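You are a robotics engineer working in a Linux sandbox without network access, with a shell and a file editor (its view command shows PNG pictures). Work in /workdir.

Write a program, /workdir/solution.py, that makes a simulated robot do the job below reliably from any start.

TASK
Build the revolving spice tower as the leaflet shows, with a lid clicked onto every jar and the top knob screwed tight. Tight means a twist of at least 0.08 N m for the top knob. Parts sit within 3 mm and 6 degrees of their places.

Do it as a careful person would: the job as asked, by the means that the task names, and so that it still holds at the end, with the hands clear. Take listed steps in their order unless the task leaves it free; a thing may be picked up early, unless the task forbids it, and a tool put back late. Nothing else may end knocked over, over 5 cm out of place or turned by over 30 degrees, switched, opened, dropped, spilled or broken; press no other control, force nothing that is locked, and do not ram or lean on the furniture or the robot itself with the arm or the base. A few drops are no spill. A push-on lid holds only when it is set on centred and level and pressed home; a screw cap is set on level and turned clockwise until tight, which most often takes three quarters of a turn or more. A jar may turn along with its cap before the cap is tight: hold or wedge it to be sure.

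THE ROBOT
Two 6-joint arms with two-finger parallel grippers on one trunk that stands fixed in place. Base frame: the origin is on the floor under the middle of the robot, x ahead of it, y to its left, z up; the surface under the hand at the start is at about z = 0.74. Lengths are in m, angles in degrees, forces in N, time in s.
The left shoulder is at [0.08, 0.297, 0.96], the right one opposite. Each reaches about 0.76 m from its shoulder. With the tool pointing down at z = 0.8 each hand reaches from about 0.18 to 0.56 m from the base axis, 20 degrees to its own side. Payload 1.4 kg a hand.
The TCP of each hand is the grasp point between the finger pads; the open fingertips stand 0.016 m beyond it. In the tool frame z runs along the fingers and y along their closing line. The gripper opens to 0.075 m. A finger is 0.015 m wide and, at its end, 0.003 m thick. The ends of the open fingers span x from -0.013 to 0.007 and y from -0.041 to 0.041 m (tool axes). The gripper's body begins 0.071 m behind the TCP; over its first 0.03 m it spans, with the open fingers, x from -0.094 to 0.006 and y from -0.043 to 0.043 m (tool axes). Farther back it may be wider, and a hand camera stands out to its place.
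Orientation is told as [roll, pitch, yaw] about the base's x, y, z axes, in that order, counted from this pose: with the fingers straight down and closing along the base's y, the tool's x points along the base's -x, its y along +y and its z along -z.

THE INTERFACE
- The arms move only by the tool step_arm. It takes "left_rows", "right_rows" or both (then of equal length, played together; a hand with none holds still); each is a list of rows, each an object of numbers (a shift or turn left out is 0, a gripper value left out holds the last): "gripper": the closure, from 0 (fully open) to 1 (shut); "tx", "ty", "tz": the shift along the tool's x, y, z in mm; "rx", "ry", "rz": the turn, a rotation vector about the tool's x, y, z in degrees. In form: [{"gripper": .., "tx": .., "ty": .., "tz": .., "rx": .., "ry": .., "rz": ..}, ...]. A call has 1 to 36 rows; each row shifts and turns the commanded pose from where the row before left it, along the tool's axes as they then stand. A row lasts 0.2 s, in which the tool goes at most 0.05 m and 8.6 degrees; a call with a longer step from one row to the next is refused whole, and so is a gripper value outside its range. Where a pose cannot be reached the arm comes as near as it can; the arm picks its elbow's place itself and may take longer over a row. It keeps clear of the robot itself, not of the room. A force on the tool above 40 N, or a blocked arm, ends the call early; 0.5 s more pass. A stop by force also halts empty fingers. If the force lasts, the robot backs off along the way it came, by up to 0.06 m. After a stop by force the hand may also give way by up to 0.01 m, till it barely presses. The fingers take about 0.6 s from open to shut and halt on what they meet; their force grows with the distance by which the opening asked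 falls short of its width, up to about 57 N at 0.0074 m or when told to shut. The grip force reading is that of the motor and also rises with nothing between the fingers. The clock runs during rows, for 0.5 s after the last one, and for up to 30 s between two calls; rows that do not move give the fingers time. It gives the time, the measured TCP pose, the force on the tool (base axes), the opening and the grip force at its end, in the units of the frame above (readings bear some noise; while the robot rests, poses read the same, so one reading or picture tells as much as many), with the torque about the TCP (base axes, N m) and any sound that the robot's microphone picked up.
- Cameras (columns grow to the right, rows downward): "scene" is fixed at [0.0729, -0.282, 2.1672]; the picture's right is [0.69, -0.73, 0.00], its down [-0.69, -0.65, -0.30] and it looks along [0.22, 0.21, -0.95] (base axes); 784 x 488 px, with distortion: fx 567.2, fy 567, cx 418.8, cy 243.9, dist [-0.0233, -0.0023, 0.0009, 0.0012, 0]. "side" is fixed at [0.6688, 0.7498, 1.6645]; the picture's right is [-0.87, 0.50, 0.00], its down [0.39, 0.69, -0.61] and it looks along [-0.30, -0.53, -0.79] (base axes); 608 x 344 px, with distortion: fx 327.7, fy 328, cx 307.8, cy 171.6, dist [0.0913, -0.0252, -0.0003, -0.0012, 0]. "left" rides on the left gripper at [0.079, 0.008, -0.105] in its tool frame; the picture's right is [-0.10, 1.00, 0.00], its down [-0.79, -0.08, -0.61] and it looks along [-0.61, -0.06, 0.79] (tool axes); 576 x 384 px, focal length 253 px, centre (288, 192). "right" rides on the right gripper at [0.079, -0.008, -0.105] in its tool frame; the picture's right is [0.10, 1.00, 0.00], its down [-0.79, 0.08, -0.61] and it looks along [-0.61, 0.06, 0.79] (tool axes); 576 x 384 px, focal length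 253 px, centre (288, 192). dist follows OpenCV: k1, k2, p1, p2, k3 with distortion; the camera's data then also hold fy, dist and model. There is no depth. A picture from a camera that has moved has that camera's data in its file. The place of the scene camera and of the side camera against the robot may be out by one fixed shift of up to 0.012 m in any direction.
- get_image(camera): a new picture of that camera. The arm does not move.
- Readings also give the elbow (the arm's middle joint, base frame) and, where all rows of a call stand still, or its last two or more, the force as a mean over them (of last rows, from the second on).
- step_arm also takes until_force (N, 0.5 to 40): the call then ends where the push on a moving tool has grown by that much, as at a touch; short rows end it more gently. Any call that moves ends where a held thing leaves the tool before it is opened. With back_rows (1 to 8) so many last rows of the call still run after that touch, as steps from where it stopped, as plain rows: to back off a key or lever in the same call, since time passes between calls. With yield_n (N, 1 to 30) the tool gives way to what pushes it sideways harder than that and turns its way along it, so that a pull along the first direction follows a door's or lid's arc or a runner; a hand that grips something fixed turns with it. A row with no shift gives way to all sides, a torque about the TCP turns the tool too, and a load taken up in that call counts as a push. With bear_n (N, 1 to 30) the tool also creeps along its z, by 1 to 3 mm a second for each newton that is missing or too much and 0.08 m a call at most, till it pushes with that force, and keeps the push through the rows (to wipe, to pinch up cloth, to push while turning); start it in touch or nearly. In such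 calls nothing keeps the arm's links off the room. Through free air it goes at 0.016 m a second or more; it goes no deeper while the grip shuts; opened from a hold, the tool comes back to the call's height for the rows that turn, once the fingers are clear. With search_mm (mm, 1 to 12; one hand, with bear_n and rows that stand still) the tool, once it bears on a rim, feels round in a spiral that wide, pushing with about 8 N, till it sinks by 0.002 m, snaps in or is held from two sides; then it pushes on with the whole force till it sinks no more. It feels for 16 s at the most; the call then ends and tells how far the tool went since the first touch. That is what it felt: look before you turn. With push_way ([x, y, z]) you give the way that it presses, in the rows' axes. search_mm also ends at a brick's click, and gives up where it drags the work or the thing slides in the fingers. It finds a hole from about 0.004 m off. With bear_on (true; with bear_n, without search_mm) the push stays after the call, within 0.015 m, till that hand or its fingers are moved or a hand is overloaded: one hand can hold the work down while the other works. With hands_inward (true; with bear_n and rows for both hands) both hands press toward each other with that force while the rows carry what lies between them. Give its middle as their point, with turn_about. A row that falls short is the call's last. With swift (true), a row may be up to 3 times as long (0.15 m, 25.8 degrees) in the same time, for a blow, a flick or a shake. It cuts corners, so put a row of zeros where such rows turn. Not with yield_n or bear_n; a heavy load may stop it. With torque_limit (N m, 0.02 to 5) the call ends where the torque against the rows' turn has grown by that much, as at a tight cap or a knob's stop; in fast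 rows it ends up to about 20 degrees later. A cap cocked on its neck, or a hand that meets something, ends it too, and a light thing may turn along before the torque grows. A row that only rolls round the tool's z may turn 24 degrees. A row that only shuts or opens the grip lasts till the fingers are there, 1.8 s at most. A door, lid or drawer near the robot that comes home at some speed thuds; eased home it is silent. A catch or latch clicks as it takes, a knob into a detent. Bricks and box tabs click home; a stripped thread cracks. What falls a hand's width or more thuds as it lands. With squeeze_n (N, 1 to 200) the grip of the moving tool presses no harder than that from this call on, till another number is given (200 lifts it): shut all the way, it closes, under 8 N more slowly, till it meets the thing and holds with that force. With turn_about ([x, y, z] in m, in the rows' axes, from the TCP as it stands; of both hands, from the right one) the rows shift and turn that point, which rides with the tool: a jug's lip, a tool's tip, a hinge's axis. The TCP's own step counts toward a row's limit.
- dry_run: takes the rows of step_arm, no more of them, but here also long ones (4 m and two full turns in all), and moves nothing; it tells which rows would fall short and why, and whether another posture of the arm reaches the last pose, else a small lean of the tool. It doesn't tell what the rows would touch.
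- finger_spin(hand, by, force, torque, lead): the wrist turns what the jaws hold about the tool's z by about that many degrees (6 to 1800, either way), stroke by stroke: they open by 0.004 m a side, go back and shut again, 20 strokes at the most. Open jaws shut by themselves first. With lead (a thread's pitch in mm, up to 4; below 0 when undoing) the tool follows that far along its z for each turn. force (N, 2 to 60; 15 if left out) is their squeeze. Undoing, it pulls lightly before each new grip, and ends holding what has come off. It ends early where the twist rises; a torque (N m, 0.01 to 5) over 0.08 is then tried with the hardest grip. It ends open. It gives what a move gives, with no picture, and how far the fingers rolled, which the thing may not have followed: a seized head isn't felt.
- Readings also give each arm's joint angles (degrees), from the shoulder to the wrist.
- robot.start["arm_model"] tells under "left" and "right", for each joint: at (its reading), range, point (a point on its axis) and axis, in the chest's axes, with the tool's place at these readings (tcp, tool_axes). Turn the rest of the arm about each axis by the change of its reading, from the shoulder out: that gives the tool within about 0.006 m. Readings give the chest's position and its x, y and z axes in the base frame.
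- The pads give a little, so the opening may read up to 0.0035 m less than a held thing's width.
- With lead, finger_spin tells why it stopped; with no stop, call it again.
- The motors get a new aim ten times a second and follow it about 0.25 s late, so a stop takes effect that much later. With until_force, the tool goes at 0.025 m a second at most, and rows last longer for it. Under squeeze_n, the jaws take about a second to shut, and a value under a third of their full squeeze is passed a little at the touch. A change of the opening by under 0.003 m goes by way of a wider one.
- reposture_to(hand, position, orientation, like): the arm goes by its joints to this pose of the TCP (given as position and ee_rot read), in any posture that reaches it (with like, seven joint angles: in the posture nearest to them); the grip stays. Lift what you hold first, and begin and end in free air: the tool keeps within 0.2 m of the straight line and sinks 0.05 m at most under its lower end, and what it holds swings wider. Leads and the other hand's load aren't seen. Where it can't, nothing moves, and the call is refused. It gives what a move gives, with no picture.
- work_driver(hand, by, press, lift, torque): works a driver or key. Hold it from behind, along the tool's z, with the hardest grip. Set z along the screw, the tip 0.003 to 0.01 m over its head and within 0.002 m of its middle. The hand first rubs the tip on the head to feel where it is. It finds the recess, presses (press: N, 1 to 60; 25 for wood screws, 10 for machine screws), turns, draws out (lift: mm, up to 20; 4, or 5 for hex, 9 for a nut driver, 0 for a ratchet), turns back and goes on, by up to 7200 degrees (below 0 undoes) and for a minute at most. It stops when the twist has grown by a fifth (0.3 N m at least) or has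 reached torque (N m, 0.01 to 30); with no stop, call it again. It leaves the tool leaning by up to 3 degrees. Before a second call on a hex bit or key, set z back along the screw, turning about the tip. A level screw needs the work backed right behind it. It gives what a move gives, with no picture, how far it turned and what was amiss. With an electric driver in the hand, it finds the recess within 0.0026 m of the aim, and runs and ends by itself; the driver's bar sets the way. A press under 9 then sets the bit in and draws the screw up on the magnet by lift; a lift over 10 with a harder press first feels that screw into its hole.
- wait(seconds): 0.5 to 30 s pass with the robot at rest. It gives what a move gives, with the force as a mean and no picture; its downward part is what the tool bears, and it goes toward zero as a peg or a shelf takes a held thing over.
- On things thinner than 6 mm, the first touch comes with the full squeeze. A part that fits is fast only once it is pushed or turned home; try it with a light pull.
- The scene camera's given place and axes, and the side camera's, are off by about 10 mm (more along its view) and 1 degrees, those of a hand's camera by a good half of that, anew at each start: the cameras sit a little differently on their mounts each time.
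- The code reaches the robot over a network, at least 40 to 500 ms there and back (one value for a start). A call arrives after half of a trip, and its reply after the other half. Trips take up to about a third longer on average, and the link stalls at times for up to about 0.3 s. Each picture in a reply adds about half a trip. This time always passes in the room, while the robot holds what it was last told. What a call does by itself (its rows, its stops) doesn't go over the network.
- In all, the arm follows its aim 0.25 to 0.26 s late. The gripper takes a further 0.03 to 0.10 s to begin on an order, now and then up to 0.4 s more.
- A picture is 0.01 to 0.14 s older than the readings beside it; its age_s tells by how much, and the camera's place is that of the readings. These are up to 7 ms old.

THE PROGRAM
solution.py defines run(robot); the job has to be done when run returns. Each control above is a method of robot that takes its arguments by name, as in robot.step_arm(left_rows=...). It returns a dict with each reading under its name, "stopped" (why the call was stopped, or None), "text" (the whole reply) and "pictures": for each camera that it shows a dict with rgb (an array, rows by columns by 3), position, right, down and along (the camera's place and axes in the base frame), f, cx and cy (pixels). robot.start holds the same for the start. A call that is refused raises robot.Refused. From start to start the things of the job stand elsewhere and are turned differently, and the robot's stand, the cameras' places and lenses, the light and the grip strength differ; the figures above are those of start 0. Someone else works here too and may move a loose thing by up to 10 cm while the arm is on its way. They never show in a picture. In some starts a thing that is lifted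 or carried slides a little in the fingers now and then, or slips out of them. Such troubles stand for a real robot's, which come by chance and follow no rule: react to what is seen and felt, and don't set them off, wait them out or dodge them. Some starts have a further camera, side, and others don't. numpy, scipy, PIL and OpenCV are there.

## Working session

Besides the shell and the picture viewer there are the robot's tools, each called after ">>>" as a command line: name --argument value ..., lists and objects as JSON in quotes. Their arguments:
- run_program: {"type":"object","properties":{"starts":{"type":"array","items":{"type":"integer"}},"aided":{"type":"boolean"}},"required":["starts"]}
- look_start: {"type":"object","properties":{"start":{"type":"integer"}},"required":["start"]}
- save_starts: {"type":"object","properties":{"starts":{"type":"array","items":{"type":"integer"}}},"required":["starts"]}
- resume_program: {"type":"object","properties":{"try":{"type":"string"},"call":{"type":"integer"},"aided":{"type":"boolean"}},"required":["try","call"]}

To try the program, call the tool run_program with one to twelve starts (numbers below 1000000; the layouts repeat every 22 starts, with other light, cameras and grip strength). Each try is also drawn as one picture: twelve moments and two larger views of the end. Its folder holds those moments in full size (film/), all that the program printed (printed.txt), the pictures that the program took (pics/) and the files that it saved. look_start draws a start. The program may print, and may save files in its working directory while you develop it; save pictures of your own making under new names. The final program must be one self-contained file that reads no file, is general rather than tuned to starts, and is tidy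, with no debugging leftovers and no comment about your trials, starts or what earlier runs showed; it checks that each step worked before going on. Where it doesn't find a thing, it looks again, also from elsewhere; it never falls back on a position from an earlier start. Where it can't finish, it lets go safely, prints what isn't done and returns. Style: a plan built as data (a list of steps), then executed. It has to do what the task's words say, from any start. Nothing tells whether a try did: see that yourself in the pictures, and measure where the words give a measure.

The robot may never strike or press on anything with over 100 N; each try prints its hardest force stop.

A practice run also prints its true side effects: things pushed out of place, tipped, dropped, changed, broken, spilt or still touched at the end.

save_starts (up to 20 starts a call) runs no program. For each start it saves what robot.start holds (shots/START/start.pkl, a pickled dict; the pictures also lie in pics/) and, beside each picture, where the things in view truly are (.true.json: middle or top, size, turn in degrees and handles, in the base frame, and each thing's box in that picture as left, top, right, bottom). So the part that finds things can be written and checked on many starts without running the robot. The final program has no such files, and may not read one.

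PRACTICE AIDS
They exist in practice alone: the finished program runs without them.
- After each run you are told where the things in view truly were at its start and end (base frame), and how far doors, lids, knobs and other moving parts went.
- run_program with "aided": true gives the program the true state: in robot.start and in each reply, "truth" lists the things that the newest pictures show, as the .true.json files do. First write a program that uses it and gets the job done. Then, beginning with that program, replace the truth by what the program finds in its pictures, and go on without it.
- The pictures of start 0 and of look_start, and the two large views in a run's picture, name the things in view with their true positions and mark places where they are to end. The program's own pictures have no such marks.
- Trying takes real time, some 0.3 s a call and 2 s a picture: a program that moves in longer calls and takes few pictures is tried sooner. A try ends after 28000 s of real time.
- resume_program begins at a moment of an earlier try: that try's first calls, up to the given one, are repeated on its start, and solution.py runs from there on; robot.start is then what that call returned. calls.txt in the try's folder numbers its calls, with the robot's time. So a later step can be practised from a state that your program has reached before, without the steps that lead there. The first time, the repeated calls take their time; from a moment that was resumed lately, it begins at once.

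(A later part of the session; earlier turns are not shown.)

View /workdir/dev/m0.png

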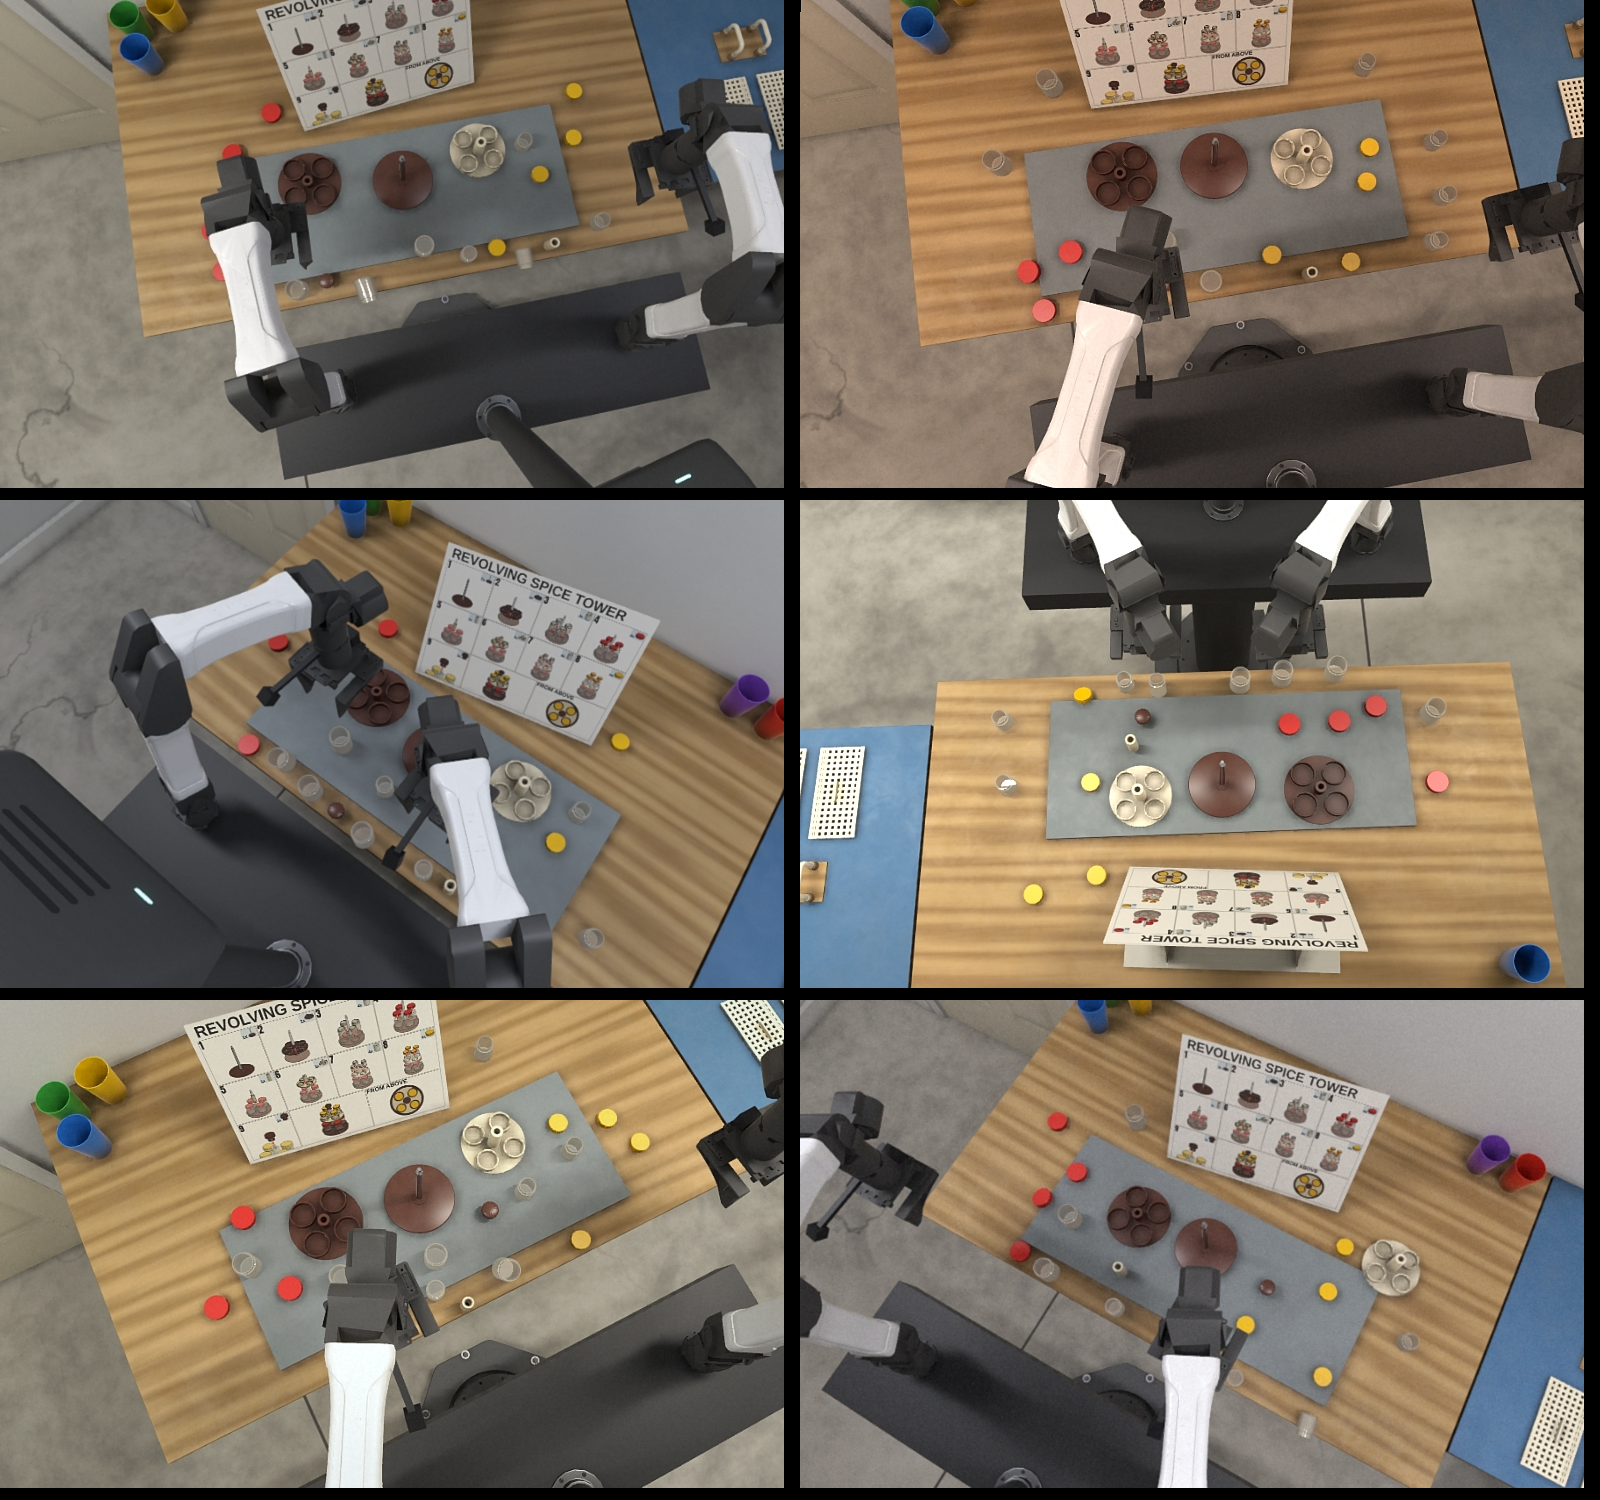

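```bash
cd /workdir && cat > dev/summ2.py <<'E'
import json,glob,pickle,numpy as np
for s in range(22):
    things={}
    for f in glob.glob(f'shots/{s}/pics/*.true.json'):
        for t in json.load(open(f))['things']:
            things[(t['name'],tuple(t['centre']))]=t
    st=pickle.load(open(f'shots/{s}/start.pkl','rb'))
    foot=[t for t in things.values() if 'foot' in t['name']][0]['centre']
    def d(c): return min(np.hypot(c[0]-.06,c[1]-.3),np.hypot(c[0]-.06,c[1]+.3))
    ds=[d(t['centre']) for t in things.values()]
    print(s,len(things),'side' in st['pictures'],foot[:2],'dL %.2f dR %.2f'%(np.hypot(foot[0]-.06,foot[1]-.3),np.hypot(foot[0]-.06,foot[1]+.3)),'reach %.2f-%.2f'%(min(ds),max(ds)),[(t['name'].replace('spice ',''),t['centre'],t['tilt'],t['yaw']) for t in things.values() if t['tilt']>0])
E
python3 dev/summ2.py
python3 - <<'E'
from PIL import Image
im=Image.open('/workdir/shots/3/pics/000_scene.png').crop((400,30,680,260)).resize((1400,1150),Image.LANCZOS); im.save('/workdir/dev/leaf.png')
E
```

```text
0 16 True [0.49, 0.09] dL 0.48 dR 0.58 reach 0.22-0.66 [('spacer tube', [0.279, 0.082, 0.75], 90, 89.0)]
1 16 True [0.49, 0.09] dL 0.48 dR 0.58 reach 0.21-0.65 [('large jar', [0.258, 0.217, 0.761], 91, 96.0), ('small jar', [0.259, -0.145, 0.758], 91, 88.0), ('large jar lid', [0.627, 0.465, 0.751], 13, 59.0)]
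2 16 True [0.569, 0.034] dL 0.57 dR 0.61 reach 0.29-0.74 [('large jar lid', [0.413, 0.437, 0.752], 13, 90.0)]
3 16 True [0.44, 0.04] dL 0.46 dR 0.51 reach 0.18-0.58 [('large jar', [0.238, 0.287, 0.772], 15, -128.0)]
4 16 True [0.56, -0.026] dL 0.60 dR 0.57 reach 0.27-0.57 [('small jar', [0.339, -0.156, 0.767], 17, 109.0)]
5 16 True [0.54, -0.01] dL 0.57 dR 0.56 reach 0.26-0.71 [('large jar', [0.338, -0.092, 0.772], 15, -75.0)]
6 16 True [0.54, -0.06] dL 0.60 dR 0.54 reach 0.27-0.68 [('large jar', [0.345, -0.104, 0.773], 21, -96.0), ('small carousel', [0.701, -0.442, 0.777], 5, 5.0), ('small jar', [0.31, -0.42, 0.758], 91, 96.0), ('large jar lid', [0.466, 0.329, 0.753], 17, -84.0)]
7 16 True [0.526, 0.044] dL 0.53 dR 0.58 reach 0.22-0.64 [('spacer tube', [0.276, 0.357, 0.75], 90, 95.0)]
8 16 True [0.54, -0.06] dL 0.60 dR 0.54 reach 0.31-0.68 [('small jar', [0.334, -0.498, 0.758], 90, -174.0)]
9 16 True [0.54, 0.04] dL 0.55 dR 0.59 reach 0.29-0.68 []
10 16 True [0.44, 0.14] dL 0.41 dR 0.58 reach 0.19-0.61 [('large jar', [0.577, 0.448, 0.772], 18, -167.0)]
11 16 True [0.54, 0.04] dL 0.55 dR 0.59 reach 0.28-0.66 [('large jar', [0.336, 0.397, 0.771], 14, -109.0), ('spacer tube', [0.324, 0.004, 0.75], 90, -95.0), ('large jar lid', [0.676, 0.351, 0.752], 14, 142.0)]
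12 16 True [0.526, -0.107] dL 0.62 dR 0.50 reach 0.21-0.65 [('large jar', [0.262, 0.098, 0.762], 91, -92.0), ('large jar lid', [0.494, 0.278, 0.753], 18, 173.0)]
13 16 True [0.428, 0.229] dL 0.37 dR 0.64 reach 0.18-0.67 [('small jar', [0.241, -0.083, 0.767], 19, 32.0)]
14 16 True [0.59, -0.11] dL 0.67 dR 0.56 reach 0.35-0.73 [('large jar', [0.385, 0.062, 0.771], 13, 45.0), ('small jar', [0.729, -0.395, 0.767], 19, 39.0)]
15 16 True [0.608, -0.124] dL 0.69 dR 0.58 reach 0.32-0.65 [('large jar', [0.393, 0.0, 0.772], 18, -161.0)]
16 16 True [0.54, 0.09] dL 0.52 dR 0.62 reach 0.27-0.63 [('large jar', [0.34, 0.171, 0.772], 16, 150.0), ('large jar lid', [0.675, 0.437, 0.752], 14, 152.0)]
17 16 True [0.563, -0.069] dL 0.62 dR 0.55 reach 0.27-0.69 [('large jar', [0.339, -0.096, 0.772], 16, -78.0), ('large jar lid', [0.628, 0.322, 0.755], 23, 116.0)]
18 16 True [0.49, -0.06] dL 0.56 dR 0.49 reach 0.22-0.66 [('large jar', [0.289, -0.046, 0.772], 15, -94.0), ('large jar', [0.261, 0.212, 0.761], 91, 84.0), ('small jar', [0.26, 0.038, 0.758], 91, 86.0)]
19 16 True [0.54, -0.06] dL 0.60 dR 0.54 reach 0.28-0.71 [('small jar', [0.311, -0.184, 0.758], 91, -94.0)]
20 16 True [0.507, -0.032] dL 0.56 dR 0.52 reach 0.27-0.70 [('large jar', [0.339, 0.032, 0.772], 15, -129.0), ('spacer tube', [0.325, 0.273, 0.75], 90, -90.0), ('large jar lid', [0.344, 0.129, 0.752], 14, 89.0)]
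21 16 True [0.54, -0.06] dL 0.60 dR 0.54 reach 0.29-0.67 [('large jar', [0.335, 0.157, 0.771], 14, -149.0), ('large jar lid', [0.471, 0.327, 0.754], 19, -150.0)]
```

View /workdir/dev/leaf.png

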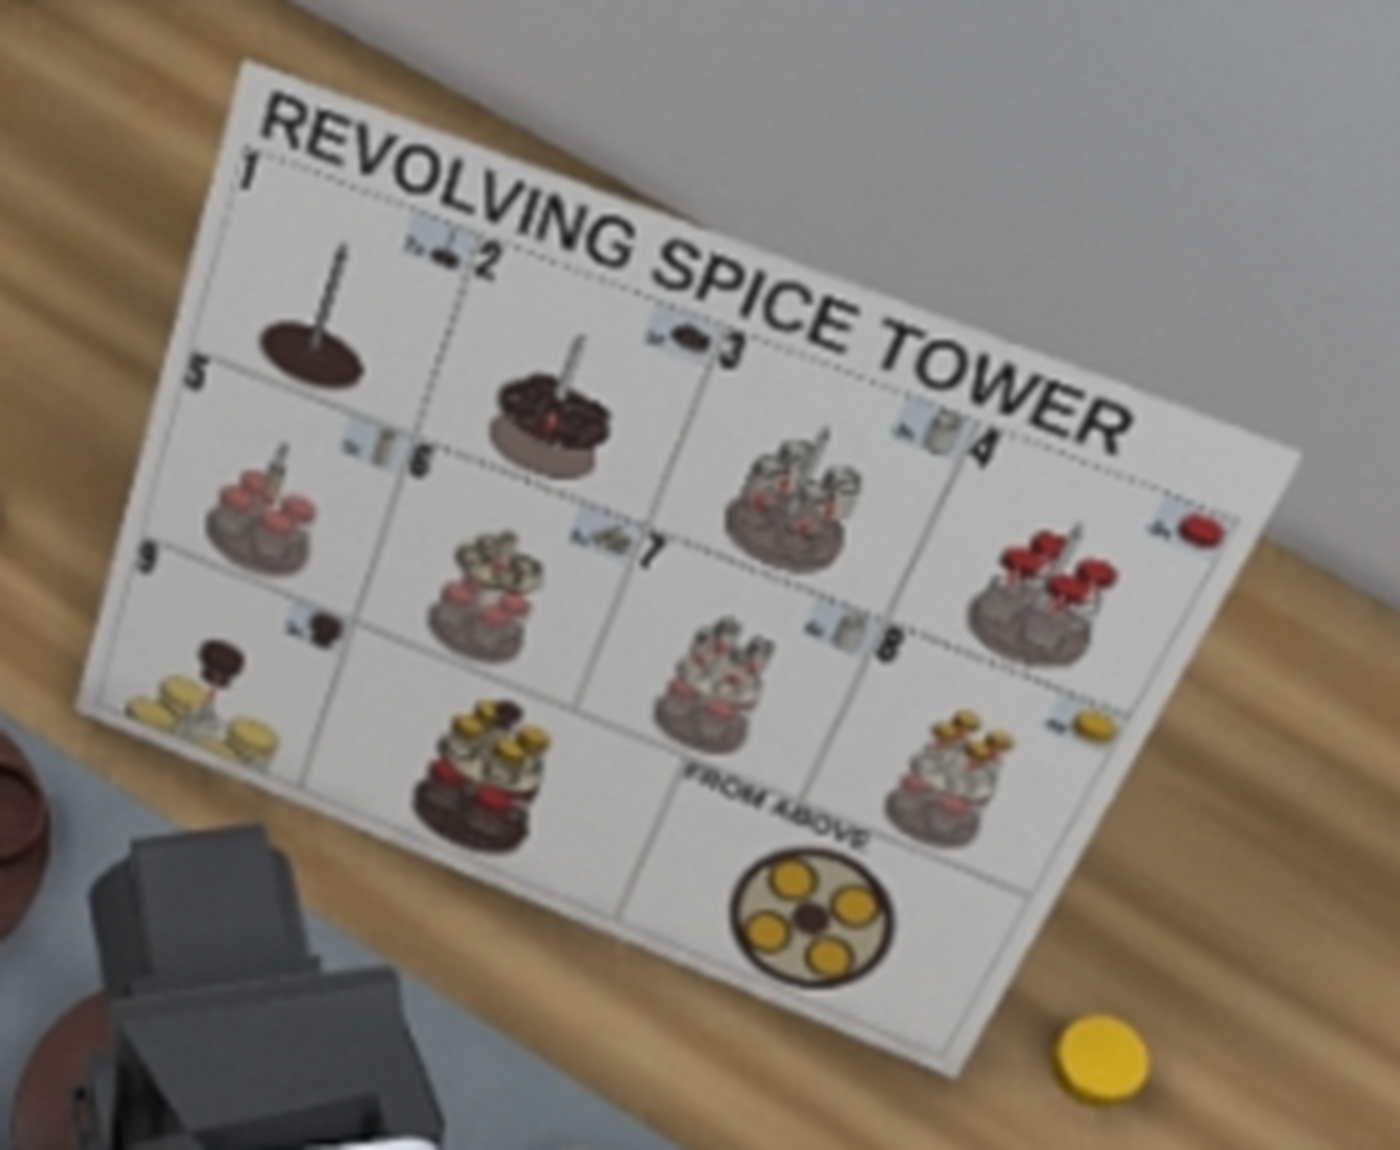

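```bash
cd /workdir && cat > solution.py <<'E'
import time, numpy as np
def run(robot):
    print([a for a in dir(robot) if not a.startswith('_')])
    print(robot.start.keys())
    print(robot.start.get('truth'))
    t=time.time()
    r=robot.step_arm(left_rows=[{'tz':10}]*3)
    print(time.time()-t, r.keys(), list(r['pictures']))
    print(r['text'])
    for i in range(3):
        r=robot.step_arm(left_rows=[{}]*2); print(r['t'],r['left_position'],r['left_ee_rot'],r['left_force'],time.time()-t)
    for i in range(8):
        r=robot.step_arm(left_rows=[{'tx':-1}]); print(r['t'],r['left_position'],r['left_ee_rot'],r['left_force'],r['left_joint angles'],time.time()-t)
    for i in range(8):
        r=robot.step_arm(left_rows=[{'tx':1}]); print(r['t'],r['left_position'],r['left_ee_rot'],r['left_force'],r['left_joint angles'],time.time()-t)
    r=robot.get_image(camera='left'); print(r.keys(), r['text'],time.time()-t); print(r.get('truth'))
    r=robot.dry_run(left_rows=[{'tx':-300},{'tz':150}]); print(r,time.time()-t)
    r=robot.dry_run(left_rows=[{'tx':0}]); print(r,time.time()-t)
E
```

```text
(no output)
```

>>> run_program --starts '[0]' --aided true

```text
start 0: the program ran to its end; ended at 23 s after 23 calls; force stops 0; side effects: none; picture: runs/003_start0/film.png
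truly, at the start (base frame, m): spice tower foot middle [0.49, 0.09, 0.838], turned -90.0 degrees; large carousel middle [0.521, 0.269, 0.764], turned -2.0 degrees; large spice jar middle [0.281, 0.16, 0.767], turned -78.0 degrees; large spice jar middle [0.367, 0.369, 0.776], turned -16.0 degrees; large spice jar middle [0.276, 0.244, 0.767], turned -97.0 degrees; large spice jar middle [0.554, 0.519, 0.767], turned 14.0 degrees; small carousel middle [0.528, -0.095, 0.78], turned -90.0 degrees; small spice jar middle [0.5, -0.197, 0.772], turned 18.0 degrees; small spice jar middle [0.418, -0.106, 0.772], turned 117.0 degrees; small spice jar middle [0.334, -0.088, 0.772], turned 115.0 degrees; small spice jar middle [0.713, -0.176, 0.763], turned 163.0 degrees; spacer tube middle [0.279, 0.082, 0.75], turned 89.0 degrees; large spice jar lid middle [0.366, 0.567, 0.746], turned -6.0 degrees; large spice jar lid middle [0.714, 0.42, 0.746], turned 68.0 degrees; large spice jar lid middle [0.28, 0.431, 0.746], turned -116.0 degrees; large spice jar lid middle [0.482, 0.387, 0.755], turned 102.0 degrees
truly, at the end (base frame, m): spice tower foot middle [0.49, 0.09, 0.838], turned -90.0 degrees; large carousel middle [0.521, 0.269, 0.764], turned -2.0 degrees; large spice jar middle [0.281, 0.16, 0.767], turned -78.0 degrees; large spice jar middle [0.367, 0.369, 0.776], turned -16.0 degrees; large spice jar middle [0.276, 0.244, 0.767], turned -97.0 degrees; large spice jar middle [0.554, 0.519, 0.767], turned 14.0 degrees; small carousel middle [0.528, -0.095, 0.78], turned -90.0 degrees; small spice jar middle [0.5, -0.197, 0.772], turned 18.0 degrees; small spice jar middle [0.418, -0.106, 0.772], turned 117.0 degrees; small spice jar middle [0.334, -0.088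, 0.772], turned 115.0 degrees; small spice jar middle [0.713, -0.176, 0.763], turned 163.0 degrees; spacer tube middle [0.279, 0.082, 0.75], turned 89.0 degrees; large spice jar lid middle [0.366, 0.567, 0.746], turned -6.0 degrees; large spice jar lid middle [0.714, 0.42, 0.746], turned 68.0 degrees; large spice jar lid middle [0.28, 0.431, 0.746], turned -116.0 degrees; large spice jar lid middle [0.482, 0.387, 0.755], turned 102.0 degrees
295650005340576
{'stopped': None, 'text': 'every row is in reach', 'every row is in reach': '', 'truth': [{'name': 'spice tower foot', 'centre': [0.49, 0.09, 0.838], 'size': [0.14, 0.14, 0.178], 'yaw': -90.0, 'tilt': 0, 'foot_top_z': [0.749, 0.927]}, {'name': 'large carousel', 'centre': [0.521, 0.269, 0.764], 'size': [0.146, 0.146, 0.03], 'yaw': -2.0, 'tilt': 0, 'foot_top_z': [0.749, 0.779]}, {'name': 'large spice jar', 'centre': [0.281, 0.16, 0.767], 'size': [0.044, 0.044, 0.055], 'yaw': -78.0, 'tilt': 0, 'foot_top_z': [0.74, 0.795]}, {'name': 'large spice jar', 'centre': [0.367, 0.369, 0.776], 'size': [0.044, 0.044, 0.055], 'yaw': -16.0, 'tilt': 0, 'foot_top_z': [0.749, 0.804]}, {'name': 'large spice jar', 'centre': [0.276, 0.244, 0.767], 'size': [0.044, 0.044, 0.055], 'yaw': -97.0, 'tilt': 0, 'foot_top_z': [0.74, 0.795]}, {'name': 'large spice jar', 'centre': [0.554, 0.519, 0.767], 'size': [0.044, 0.044, 0.055], 'yaw': 14.0, 'tilt': 0, 'foot_top_z': [0.74, 0.795]}, {'name': 'small carousel', 'centre': [0.528, -0.095, 0.78], 'size': [0.13, 0.13, 0.062], 'yaw': -90.0, 'tilt': 0, 'foot_top_z': [0.749, 0.811]}, {'name': 'small spice jar', 'centre': [0.5, -0.197, 0.772], 'size': [0.036, 0.036, 0.046], 'yaw': 18.0, 'tilt': 0, 'foot_top_z': [0.749, 0.795]}, {'name': 'small spice jar', 'centre': [0.418, -0.106, 0.772], 'size': [0.036, 0.036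, 0.046], 'yaw': 117.0, 'tilt': 0, 'foot_top_z': [0.749, 0.795]}, {'name': 'small spice jar', 'centre': [0.334, -0.088, 0.772], 'size': [0.036, 0.036, 0.046], 'yaw': 115.0, 'tilt': 0, 'foot_top_z': [0.749, 0.795]}, {'name': 'small spice jar', 'centre': [0.713, -0.176, 0.763], 'size': [0.036, 0.036, 0.046], 'yaw': 163.0, 'tilt': 0, 'foot_top_z': [0.74, 0.786]}, {'name': 'spacer tube', 'centre': [0.279, 0.082, 0.75], 'size': [0.022, 0.022, 0.055], 'yaw': 89.0, 'tilt': 90, 'foot_top_z': [0.736, 0.765]}, {'name': 'large spice jar lid', 'centre': [0.366, 0.567, 0.746], 'size': [0.046, 0.046, 0.013], 'yaw': -6.0, 'tilt': 0, 'foot_top_z': [0.74, 0.753]}, {'name': 'large spice jar lid', 'centre': [0.714, 0.42, 0.746], 'size': [0.046, 0.046, 0.013], 'yaw': 68.0, 'tilt': 0, 'foot_top_z': [0.74, 0.753]}, {'name': 'large spice jar lid', 'centre': [0.28, 0.431, 0.746], 'size': [0.046, 0.046, 0.013], 'yaw': -116.0, 'tilt': 0, 'foot_top_z': [0.74, 0.753]}, {'name': 'large spice jar lid', 'centre': [0.482, 0.387, 0.755], 'size': [0.046, 0.046, 0.013], 'yaw': 102.0, 'tilt': 0, 'foot_top_z': [0.749, 0.762]}], 'pictures': {}} 18.53818964958191
```

```bash
cd /workdir; ls -R runs/003_start0 | head -50; cut -c1-900 runs/003_start0/printed.txt; cat runs/003_start0/calls.txt | head; python3 -c "
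import pkgutil,sys
print([m.name for m in pkgutil.iter_modules() if 'site-packages' in str(m.module_finder)])"; which gcc g++ cc
```

```text
runs/003_start0:
calls.txt
film
film.png
pics
printed.txt
solution.py

runs/003_start0/film:
00_0s.png
01_0s.png
02_6s.png
03_6s.png
04_11s.png
05_11s.png
06_16s.png
07_16s.png
08_22s.png
09_22s.png
10_23s.png
11_23s.png

runs/003_start0/pics:
000_left.json
000_left.png
000_right.json
000_right.png
000_scene.json
000_scene.png
000_side.json
000_side.png
025_left.json
025_left.png
['Refused', 'start']
dict_keys(['stopped', 'text', 't', 'left_position', 'left_ee_rot', 'left_force', 'left_moment', 'left_finger_gap', 'left_finger_force', 'left_joint angles', 'left_elbow', 'right_position', 'right_ee_rot', 'right_force', 'right_moment', 'right_finger_gap', 'right_finger_force', 'right_joint angles', 'right_elbow', 'chest position', 'chest axes', 'truth', 'pictures', 'arm_model'])
[{'name': 'spice tower foot', 'centre': [0.49, 0.09, 0.838], 'size': [0.14, 0.14, 0.178], 'yaw': -90.0, 'tilt': 0, 'foot_top_z': [0.749, 0.927]}, {'name': 'large carousel', 'centre': [0.521, 0.269, 0.764], 'size': [0.146, 0.146, 0.03], 'yaw': -2.0, 'tilt': 0, 'foot_top_z': [0.749, 0.779]}, {'name': 'large spice jar', 'centre': [0.281, 0.16, 0.767], 'size': [0.044, 0.044, 0.055], 'yaw': -78.0, 'tilt': 0, 'foot_top_z': [0.74, 0.795]}, {'name': 'large spice jar', 'centre': [0.367, 0.369, 0.776], 'size': [0.044, 0.044, 0.055], 'yaw': -16.0, 'tilt': 0, 'foot_top_z': [0.749, 0.804]}, {'name': 'large spice jar', 'centre': [0.276, 0.244, 0.767], 'size': [0.044, 0.044, 0.055], 'yaw': -97.0, 'tilt': 0, 'foot_top_z': [0.74, 0.795]}, {'name': 'large spice jar', 'centre': [0.554, 0.519, 0.767], 'size': [0.044, 0.044, 0.055], 'yaw': 14.0, 'tilt': 0, 'foot_top_z': [0.74, 0.795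]}, {'name': 'small carous
1.234133243560791 dict_keys(['stopped', 'text', 't', 'left_position', 'left_ee_rot', 'left_force', 'left_moment', 'left_finger_gap', 'left_finger_force', 'left_joint angles', 'left_elbow', 'right_position', 'right_ee_rot', 'right_force', 'right_moment', 'right_finger_gap', 'right_finger_force', 'right_joint angles', 'right_elbow', "left joints allow a turn about the tool's z of", 'chest position', 'chest axes', 'truth', 'pictures']) []
t: 1.3
left_position: [0.2959, 0.2637, 0.9475]
left_ee_rot: [0.1, -0.9, 0.1]
left_force: [0.4, 0.0, -0.1]
left_moment: [0.03, 0.02, 0.0]
left_finger_gap: 0.075
left_finger_force: 0.0
left_joint angles: [7.5, 1.8, 0.0, 110.0, 67.2, 90.2, 7.5]
left_elbow: [0.088, 0.2961, 1.2239]
right_position: [0.2703, -0.0317, 0.9748]
right_ee_rot: [0.3, 0.1, 0.3]
right_force: [-0.1, -0.5, 0.1]
right_moment: [0.01, 0.0, -0.02]
right_finger_gap: 0.075
right_finger_force: 0.0
right_joint angles: [46.4, 21.5, 0.0, 80.1, 78.2, 89.7, 46.1]
right_elbow: [0.1413, -0.2149, 1.206]
left joints allow a turn about the tool's z of: [130.0, -110.0]
chest position: [0.0001, -0.0001, 0.9598]
chest axes: [[1.0, 0.0, 0.0], [0.0, 1.0, 0.0], [0.0, 0.0, 1.0]]
2.5 [0.2958, 0.2637, 0.9475] [0.1, -0.9, 0.1] [0.8, -0.2, 1.2] 2.23575758934021
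3.8 [0.2957, 0.2637, 0.9474] [0.1, -0.9, 0.1] [-0.7, 0.4, 1.6] 3.195843458175659
5.0 [0.2953, 0.2638, 0.9467] [0.1, -0.8, 0.1] [-0.2, -0.1, 1.7] 4.104551553726196
6.0 [0.2957, 0.2639, 0.9458] [0.1, -0.7, 0.1] [-1.0, -0.1, 0.7] [7.5, 2.1, 0.0, 110.1, 67.1, 90.2, 7.5] 4.863407135009766
7.1 [0.2957, 0.2635, 0.9448] [0.1, -0.4, 0.0] [-1.2, 0.7, 0.7] [7.5, 2.4, 0.0, 110.1, 67.1, 90.2, 7.6] 5.8614583015441895
8.1 [0.2956, 0.2638, 0.9447] [0.1, -0.4, 0.1] [-2.2, 0.9, -1.1] [7.5, 2.4, 0.0, 110.1, 67.1, 90.2, 7.5] 6.6689934730529785
9.1 [0.2957, 0.2641, 0.9434] [0.2, -0.1, 0.1] [-2.5, 0.6, -1.1] [7.4, 2.7, 0.0, 110.1, 67.1, 90.2, 7.5] 7.258693218231201
10.2 [0.2967, 0.2638, 0.9441] [0.2, -0.2, 0.1] [-3.1, 0.6, -1.0] [7.5, 2.8, 0.0, 109.8, 67.1, 90.2, 7.5] 7.853522062301636
11.2 [0.297, 0.2643, 0.9437] [0.2, -0.2, 0.2] [-3.2, 0.3, -1.2] [7.3, 2.9, 0.0, 109.8, 67.1, 90.2, 7.5] 8.509074687957764
12.2 [0.2987, 0.264, 0.9433] [0.2, -0.1, 0.2] [-1.8, 0.4, -1.5] [7.3, 3.3, 0.0, 109.5, 67.1, 90.2, 7.5] 9.595301866531372
13.3 [0.3002, 0.2638, 0.9443] [0.2, -0.3, 0.2] [-0.9, -0.8, 0.3] [7.3, 3.4, 0.0, 109.2, 67.1, 90.2, 7.5] 10.325273752212524
14.4 [0.3002, 0.2636, 0.9443] [0.2, -0.3, 0.1] [-2.1, -0.8, -0.4] [7.4, 3.4, 0.0, 109.2, 67.1, 90.2, 7.5] 11.096646785736084
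15.4 [0.3002, 0.2638, 0.9444] [0.2, -0.3, 0.2] [-1.2, -0.4, 0.8] [7.3, 3.4, 0.0, 109.2, 67.1, 90.2, 7.5] 11.621506452560425
16.5 [0.3002, 0.2636, 0.9444] [0.1, -0.3, 0.1] [-0.2, -0.1, -0.7] [7.4, 3.4, 0.0, 109.2, 67.1, 90.2, 7.5] 12.561574697494507
17.5 [0.3001, 0.2636, 0.9445] [0.1, -0.4, 0.1] [1.2, -0.9, 1.0] [7.4, 3.4, 0.0, 109.2, 67.1, 90.2, 7.5] 13.789192199707031
18.6 [0.3001, 0.2638, 0.9445] [0.1, -0.3, 0.2] [1.8, 0.0, 0.8] [7.3, 3.4, 0.0, 109.2, 67.1, 90.2, 7.5] 14.472084283828735
19.6 [0.299, 0.2637, 0.9438] [0.2, -0.2, 0.1] [2.3, -0.2, -0.1] [7.4, 3.4, 0.0, 109.3, 67.1, 90.2, 7.5] 15.105355262756348
20.6 [0.2977, 0.2638, 0.9432] [0.2, 0.0, 0.1] [2.9, -0.1, 1.3] [7.4, 3.3, 0.0, 109.6, 67.1, 90.2, 7.5] 15.934047222137451
21.6 [0.2967, 0.2637, 0.9437] [0.2, -0.1, 0.1] [2.9, 0.4, 1.8] [7.5, 3.0, 0.0, 109.8, 67.1, 90.2, 7.5] 16.807143449783325
dict_keys(['stopped', 'text', 'taken', 'truth', 'pictures']) taken 17.859947681427002
[{'name': 'spice tower foot', 'centre': [0.49, 0.09, 0.838], 'size': [0.14, 0.14, 0.178], 'yaw': -90.0, 'tilt': 0, 'foot_top_z': [0.749, 0.927]}, {'name': 'large carousel', 'centre': [0.521, 0.269, 0.764], 'size': [0.146, 0.146, 0.03], 'yaw': -2.0, 'tilt': 0, 'foot_top_z': [0.749, 0.779]}, {'name': 'large spice jar', 'centre': [0.281, 0.16, 0.767], 'size': [0.044, 0.044, 0.055], 'yaw': -78.0, 'tilt': 0, 'foot_top_z': [0.74, 0.795]}, {'name': 'large spice jar', 'centre': [0.367, 0.369, 0.776], 'size': [0.044, 0.044, 0.055], 'yaw': -16.0, 'tilt': 0, 'foot_top_z': [0.749, 0.804]}, {'name': 'large spice jar', 'centre': [0.276, 0.244, 0.767], 'size': [0.044, 0.044, 0.055], 'yaw': -97.0, 'tilt': 0, 'foot_top_z': [0.74, 0.795]}, {'name': 'large spice jar', 'centre': [0.554, 0.519, 0.767], 'size': [0.044, 0.044, 0.055], 'yaw': 14.0, 'tilt': 0, 'foot_top_z':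 [0.74, 0.795]}, {'name': 'small carous
{'stopped': None, 'text': 'left hand would fall short: row 1, 2 (row 1: joint 4 at its end (1 is at the shoulder); short by 0.111 m and 0.0 degrees; no clear posture reaches the last pose from here; it does with the tool turned by [0.0, -15.0, 0.0] degrees about the base axes)', 'left hand would fall short': 'row 1, 2 (row 1: joint 4 at its end (1 is at the shoulder); short by 0.111 m and 0.0 degrees; no clear posture reaches the last pose from here; it does with the tool turned by [0.0, -15.0, 0.0] degrees about the base axes)', 'truth': [{'name': 'spice tower foot', 'centre': [0.49, 0.09, 0.838], 'size': [0.14, 0.14, 0.178], 'yaw': -90.0, 'tilt': 0, 'foot_top_z': [0.749, 0.927]}, {'name': 'large carousel', 'centre': [0.521, 0.269, 0.764], 'size': [0.146, 0.146, 0.03], 'yaw': -2.0, 'tilt': 0, 'foot_top_z': [0.749, 0.779]}, {'name': 'large spice jar', 'centre': [0.281, 0.16, 0.767], 'siz
{'stopped': None, 'text': 'every row is in reach', 'every row is in reach': '', 'truth': [{'name': 'spice tower foot', 'centre': [0.49, 0.09, 0.838], 'size': [0.14, 0.14, 0.178], 'yaw': -90.0, 'tilt': 0, 'foot_top_z': [0.749, 0.927]}, {'name': 'large carousel', 'centre': [0.521, 0.269, 0.764], 'size': [0.146, 0.146, 0.03], 'yaw': -2.0, 'tilt': 0, 'foot_top_z': [0.749, 0.779]}, {'name': 'large spice jar', 'centre': [0.281, 0.16, 0.767], 'size': [0.044, 0.044, 0.055], 'yaw': -78.0, 'tilt': 0, 'foot_top_z': [0.74, 0.795]}, {'name': 'large spice jar', 'centre': [0.367, 0.369, 0.776], 'size': [0.044, 0.044, 0.055], 'yaw': -16.0, 'tilt': 0, 'foot_top_z': [0.749, 0.804]}, {'name': 'large spice jar', 'centre': [0.276, 0.244, 0.767], 'size': [0.044, 0.044, 0.055], 'yaw': -97.0, 'tilt': 0, 'foot_top_z': [0.74, 0.795]}, {'name': 'large spice jar', 'centre': [0.554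, 0.519, 0.767], 'size': [0.044, 0.
1 1.3 s step_arm
2 2.5 s step_arm
3 3.8 s step_arm
4 5.0 s step_arm
5 6.0 s step_arm
6 7.1 s step_arm
7 8.1 s step_arm
8 9.1 s step_arm
9 10.2 s step_arm
10 11.2 s step_arm
['OpenGL', 'PIL', 'absl', 'etils', 'fsspec', 'glfw', 'importlib_resources', 'mujoco', 'numpy', 'scipy', 'typing_extensions', 'zipp']which: no gcc in (/usr/local/sbin:/usr/local/bin:/usr/sbin:/usr/bin:/sbin:/bin)
which: no g++ in (/usr/local/sbin:/usr/local/bin:/usr/sbin:/usr/bin:/sbin:/bin)
which: no cc in (/usr/local/sbin:/usr/local/bin:/usr/sbin:/usr/bin:/sbin:/bin)
```

View /workdir/runs/003_start0/film.png

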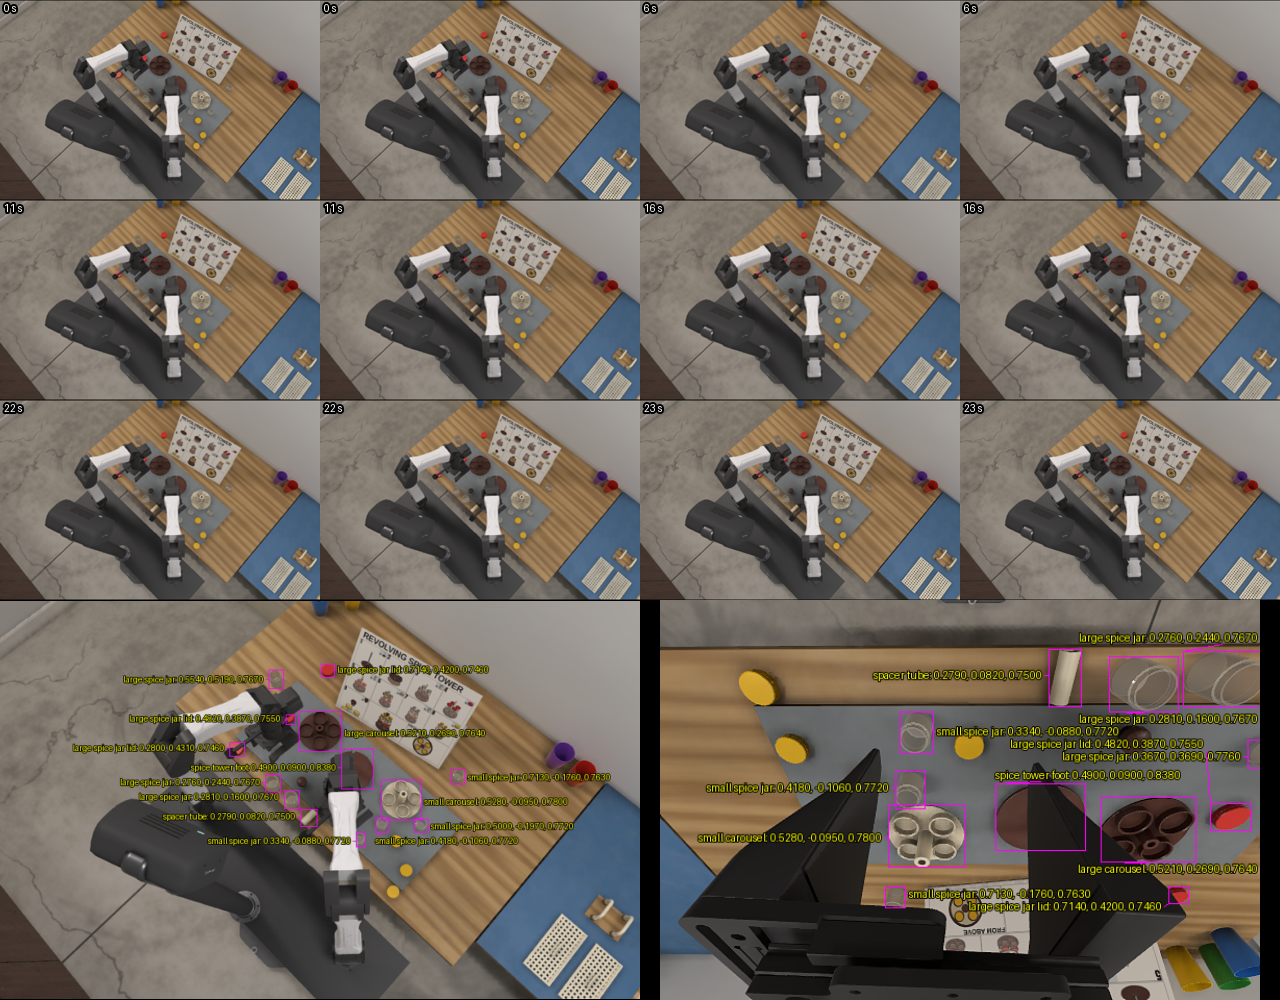

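```bash
cd /workdir && mkdir -p src && cat > src/kin.py <<'E'
import math
import cv2
import numpy as np
from scipy.spatial.transform import Rotation

# ---------------------------------------------------------------- geometry

UP = np.array([0.0, 0.0, 1.0])
SIDE = {"left": 1.0, "right": -1.0}
UPPER_ARM, FOREARM, FOREARM_KINK = 0.264, math.hypot(0.245, 0.06), math.atan2(0.06, 0.245)
SHOULDER_OUT, WRIST_LINK, HAND_LENGTH, HAND_OFFSET = 0.02, 0.0741, 0.1662, 0.044
JOINT_LOW = np.radians([-148, -88, 16, -88, 2, -118])
JOINT_HIGH = np.radians([173, 118, 175, 88, 178, 118])


def unit(v):
    v = np.asarray(v, float)
    return v / (np.linalg.norm(v, axis=-1, keepdims=True) + 1e-12)


def rot(vector):
    return cv2.Rodrigues(np.asarray(vector, float))[0]


def rotvec(matrix):
    return Rotation.from_matrix(matrix).as_rotvec()


def rot_x(a):
    c, s = math.cos(a), math.sin(a)
    return np.array([[1, 0, 0], [0, c, -s], [0, s, c]])


def rot_y(a):
    c, s = math.cos(a), math.sin(a)
    return np.array([[c, 0, s], [0, 1, 0], [-s, 0, c]])


def rot_z(a):
    c, s = math.cos(a), math.sin(a)
    return np.array([[c, -s, 0], [s, c, 0], [0, 0, 1]])


def pose(rotation=None, position=(0, 0, 0)):
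    out = np.eye(4)
    if rotation is not None:
        out[:3, :3] = rotation
    out[:3, 3] = position
    return out


def inverse(T):
    return pose(T[:3, :3].T, -T[:3, :3].T @ T[:3, 3])


def apply(T, points):
    return np.asarray(points) @ T[:3, :3].T + T[:3, 3]


def shifted(T, shift):
    return pose(T[:3, :3], T[:3, 3] + shift)


def tool_pose(position, heading, lean):
    """Fingers closing on a level line, leaning forward from straight down."""
    return pose(rot_z(heading) @ rot_y(math.pi - lean), position)


def shoulder(hand):
    return np.array([0.06, 0.3 * SIDE[hand], 0.96])


def bearing(hand, position):
    d = np.asarray(position)[:2] - shoulder(hand)[:2]
    return math.atan2(d[1], d[0])


def chain(hand, q):
    """The tool pose, and a point and the axis of every joint."""
    s = SIDE[hand]
    R1 = rot_z(-s * q[0])
    p1 = shoulder(hand)
    p2 = p1 + SHOULDER_OUT * R1[:, 0]
    a = q[1] + q[2] - FOREARM_KINK
    p3 = p2 + UPPER_ARM * (math.sin(q[1]) * R1[:, 0] + math.cos(q[1]) * UP)
    p4 = p3 + FOREARM * (math.sin(a) * R1[:, 0] + math.cos(a) * UP)
    R4 = R1 @ rot_y(q[1] + q[2] + q[3])
    p5 = p4 + WRIST_LINK * R4[:, 2]
    R5 = R4 @ rot_x(-s * (q[4] - math.pi / 2))
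    R6 = R5 @ rot_z(-s * q[5])
    tool = pose(R6, p5 + HAND_LENGTH * R6[:, 2] + HAND_OFFSET * R6[:, 0])
    axes = [-s * UP, R1[:, 1], R1[:, 1], R1[:, 1], -s * R4[:, 0], -s * R5[:, 2]]
    return tool, np.array([p1, p2, p3, p4, p5, p5]), np.array(axes)


def jacobian(hand, q):
    tool, points, axes = chain(hand, q)
    return np.vstack([np.cross(axes, tool[:3, 3] - points).T, axes.T])


def solve_joints(hand, T, margin=0.0):
    """Joint angles for a tool pose, or None where it is out of reach."""
    s = SIDE[hand]
    wrist = T[:3, 3] - HAND_LENGTH * T[:3, 2] - HAND_OFFSET * T[:3, 0] - shoulder(hand)
    azimuth = math.atan2(wrist[1], wrist[0])
    R = rot_z(-azimuth) @ T[:3, :3]
    pitch = math.atan2(R[0, 2], R[2, 2]) % (2 * math.pi)
    swing = -math.asin(max(-1.0, min(1.0, R[1, 2])))
    rest = rot_x(-swing) @ rot_y(-pitch) @ R
    roll = math.atan2(rest[1, 0], rest[0, 0])
    out = math.hypot(wrist[0], wrist[1]) - SHOULDER_OUT - WRIST_LINK * math.sin(pitch)
    up = wrist[2] - WRIST_LINK * math.cos(pitch)
    cos_elbow = (out * out + up * up - UPPER_ARM ** 2 - FOREARM ** 2) / (2 * UPPER_ARM * FOREARM)
    if abs(cos_elbow) > 1:
        return None
    elbow = math.acos(cos_elbow)
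    lift = math.atan2(out, up) - math.atan2(FOREARM * math.sin(elbow), UPPER_ARM + FOREARM * cos_elbow)
    elbow += FOREARM_KINK
    q = np.array([-s * azimuth, lift, elbow, pitch - lift - elbow, math.pi / 2 - s * swing, -s * roll])
    if (q < JOINT_LOW + margin).any() or (q > JOINT_HIGH - margin).any():
        return None
    return q


def read_pose(reply, hand):
    turn = Rotation.from_euler("xyz", reply[hand + "_ee_rot"], degrees=True).as_matrix()
    return pose(turn @ rot_y(math.pi), reply[hand + "_position"])


def read_joints(reply, hand):
    return np.radians(np.delete(reply[hand + "_joint angles"], 2))
E
cat > dev/tk.py <<'E'
import sys,pickle; sys.path.insert(0,'src')
from kin import *
np.set_printoptions(precision=2,suppress=True,linewidth=200)
for s in range(0,22,4):
    st=pickle.load(open(f'shots/{s}/start.pkl','rb'))
    for h in SIDE:
        m=st['arm_model'][h]; q=np.radians(np.delete(m['at'],2)); T=chain(h,q)[0]
        p=st['pictures'][h]; C=pose(np.array([p['right'],p['down'],p['along']]).T,p['position']); X=inverse(T)@C
        print(h,(T[:3,3]-m['tcp']-[0,0,.96])*1e3,np.degrees(rotvec(T[:3,:3]@np.array(m['tool_axes']))),np.degrees(solve_joints(h,T)-q).max(),X[:3,3]*1e3,np.degrees(rotvec(X[:3,:3])))
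for z in (0.76,0.8,0.85,0.9,0.95,1.0):
    out=[]
    for lean in (-45,-30,-15,0,10,20,30,40,50,60,70):
        ok=[r for r in np.arange(0.0,0.8,0.005) if solve_joints('left',tool_pose([.06+r,.3,z],0,np.radians(lean)),np.radians(2)) is not None]
        out.append(f'{lean}:{min(ok):.2f}-{max(ok):.3f}' if ok else '-')
    print(z,*out)
E
python3 dev/tk.py
```

```text
left [ 0.07 -0.03 -0.03] [-0. -0. -0.] 6.361109362927034e-14 [  78.57    7.61 -104.78] [-28.51 -31.36  91.77]
right [ 0.03 -0.03  0.03] [ 0.01 -0.01  0.  ] 2.5444437451708134e-14 [  79.65   -8.69 -103.99] [-30.62 -27.71  81.08]
left [-0.03 -0.    0.02] [ 0.01 -0.    0.  ] 7.63333123551244e-14 [  78.24    8.4  -104.72] [-28.33 -31.43  91.7 ]
right [-0.    0.04  0.01] [ 0. -0. -0.] 2.5444437451708134e-14 [  78.86   -9.16 -103.89] [-30.44 -27.74  81.05]
left [-0.03  0.03 -0.04] [0. 0. 0.] 2.5444437451708134e-14 [  80.14    8.64 -104.64] [-28.52 -31.29  91.83]
right [-0.01  0.03 -0.02] [ 0. -0.  0.] 1.2722218725854067e-14 [  78.     -6.7  -103.66] [-30.67 -27.63  81.17]
left [-0.02  0.03  0.02] [-0.  0.  0.] 3.81666561775622e-14 [  78.28    7.39 -104.71] [-28.26 -31.35  91.77]
right [ 0.03 -0.01 -0.02] [-0.  0.  0.] 3.81666561775622e-14 [  79.85   -9.28 -103.96] [-30.4  -27.68  81.1 ]
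left [ 0.01  0.05 -0.04] [-0.  0. -0.] 2.5444437451708134e-14 [  78.6     8.09 -104.69] [-28.38 -31.39  91.71]
right [-0.    0.01 -0.01] [ 0.    0.   -0.01] 5.088887490341627e-14 [  78.97   -9.08 -103.97] [-30.5  -27.75  81.03]
left [ 0.04 -0.04 -0.02] [ 0. -0.  0.] 2.5444437451708134e-14 [  79.      6.93 -104.03] [-28.39 -31.39  91.68]
right [-0.06  0.03 -0.01] [-0.01  0.   -0.  ] 2.5444437451708134e-14 [  80.41   -7.36 -104.23] [-30.53 -27.74  81.01]
0.76 -45:0.00-0.275 -30:0.00-0.350 -15:0.01-0.425 0:0.07-0.490 10:0.10-0.530 20:0.15-0.575 30:0.20-0.615 40:0.24-0.655 50:0.27-0.690 60:0.32-0.720 70:0.42-0.740
0.8 -45:0.00-0.255 -30:0.00-0.335 -15:0.00-0.415 0:0.03-0.485 10:0.06-0.525 20:0.11-0.570 30:0.17-0.610 40:0.22-0.650 50:0.27-0.690 60:0.30-0.720 70:0.38-0.745
0.85 -45:0.00-0.220 -30:0.00-0.305 -15:0.00-0.390 0:0.00-0.470 10:0.00-0.515 20:0.03-0.555 30:0.07-0.600 40:0.12-0.645 50:0.23-0.685 60:0.29-0.715 70:0.33-0.745
0.9 -45:0.00-0.160 -30:0.00-0.250 -15:0.00-0.355 0:0.00-0.445 10:0.01-0.500 20:0.03-0.540 30:0.04-0.585 40:0.10-0.630 50:0.14-0.675 60:0.18-0.710 70:0.30-0.740
0.95 - -30:0.09-0.115 -15:0.04-0.285 0:0.04-0.410 10:0.04-0.470 20:0.04-0.520 30:0.04-0.565 40:0.07-0.615 50:0.11-0.655 60:0.16-0.700 70:0.21-0.730
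1.0 - - - 0:0.11-0.335 10:0.09-0.425 20:0.07-0.490 30:0.06-0.540 40:0.07-0.590 50:0.10-0.635 60:0.12-0.680 70:0.18-0.720
```

```bash
cd /workdir && python3 - <<'E'
from PIL import Image
import numpy as np
W=Image.new('RGB',(576*3,384*3))
for i in range(6):
    W.paste(Image.open(f'shots/{i+1}/pics/000_left.png'),((i%3)*576,(i//3)*384))
for j,h in enumerate(('left','right')):
    a=np.array([np.array(Image.open(f'shots/{s}/pics/000_{h}.png').convert('RGB')) for s in range(22)]).astype(float)
    W.paste(Image.fromarray(np.clip(a.mean(0)*1.6,0,255).astype('uint8')),(j*576,768))
a=np.array(Image.open(f'shots/1/pics/000_right.png').convert('RGB'))
W.paste(Image.fromarray((255*(a/255.)**0.5).astype('uint8')),(1152,768))
W.save('dev/v.png')
E
```

```text
(no output)
```

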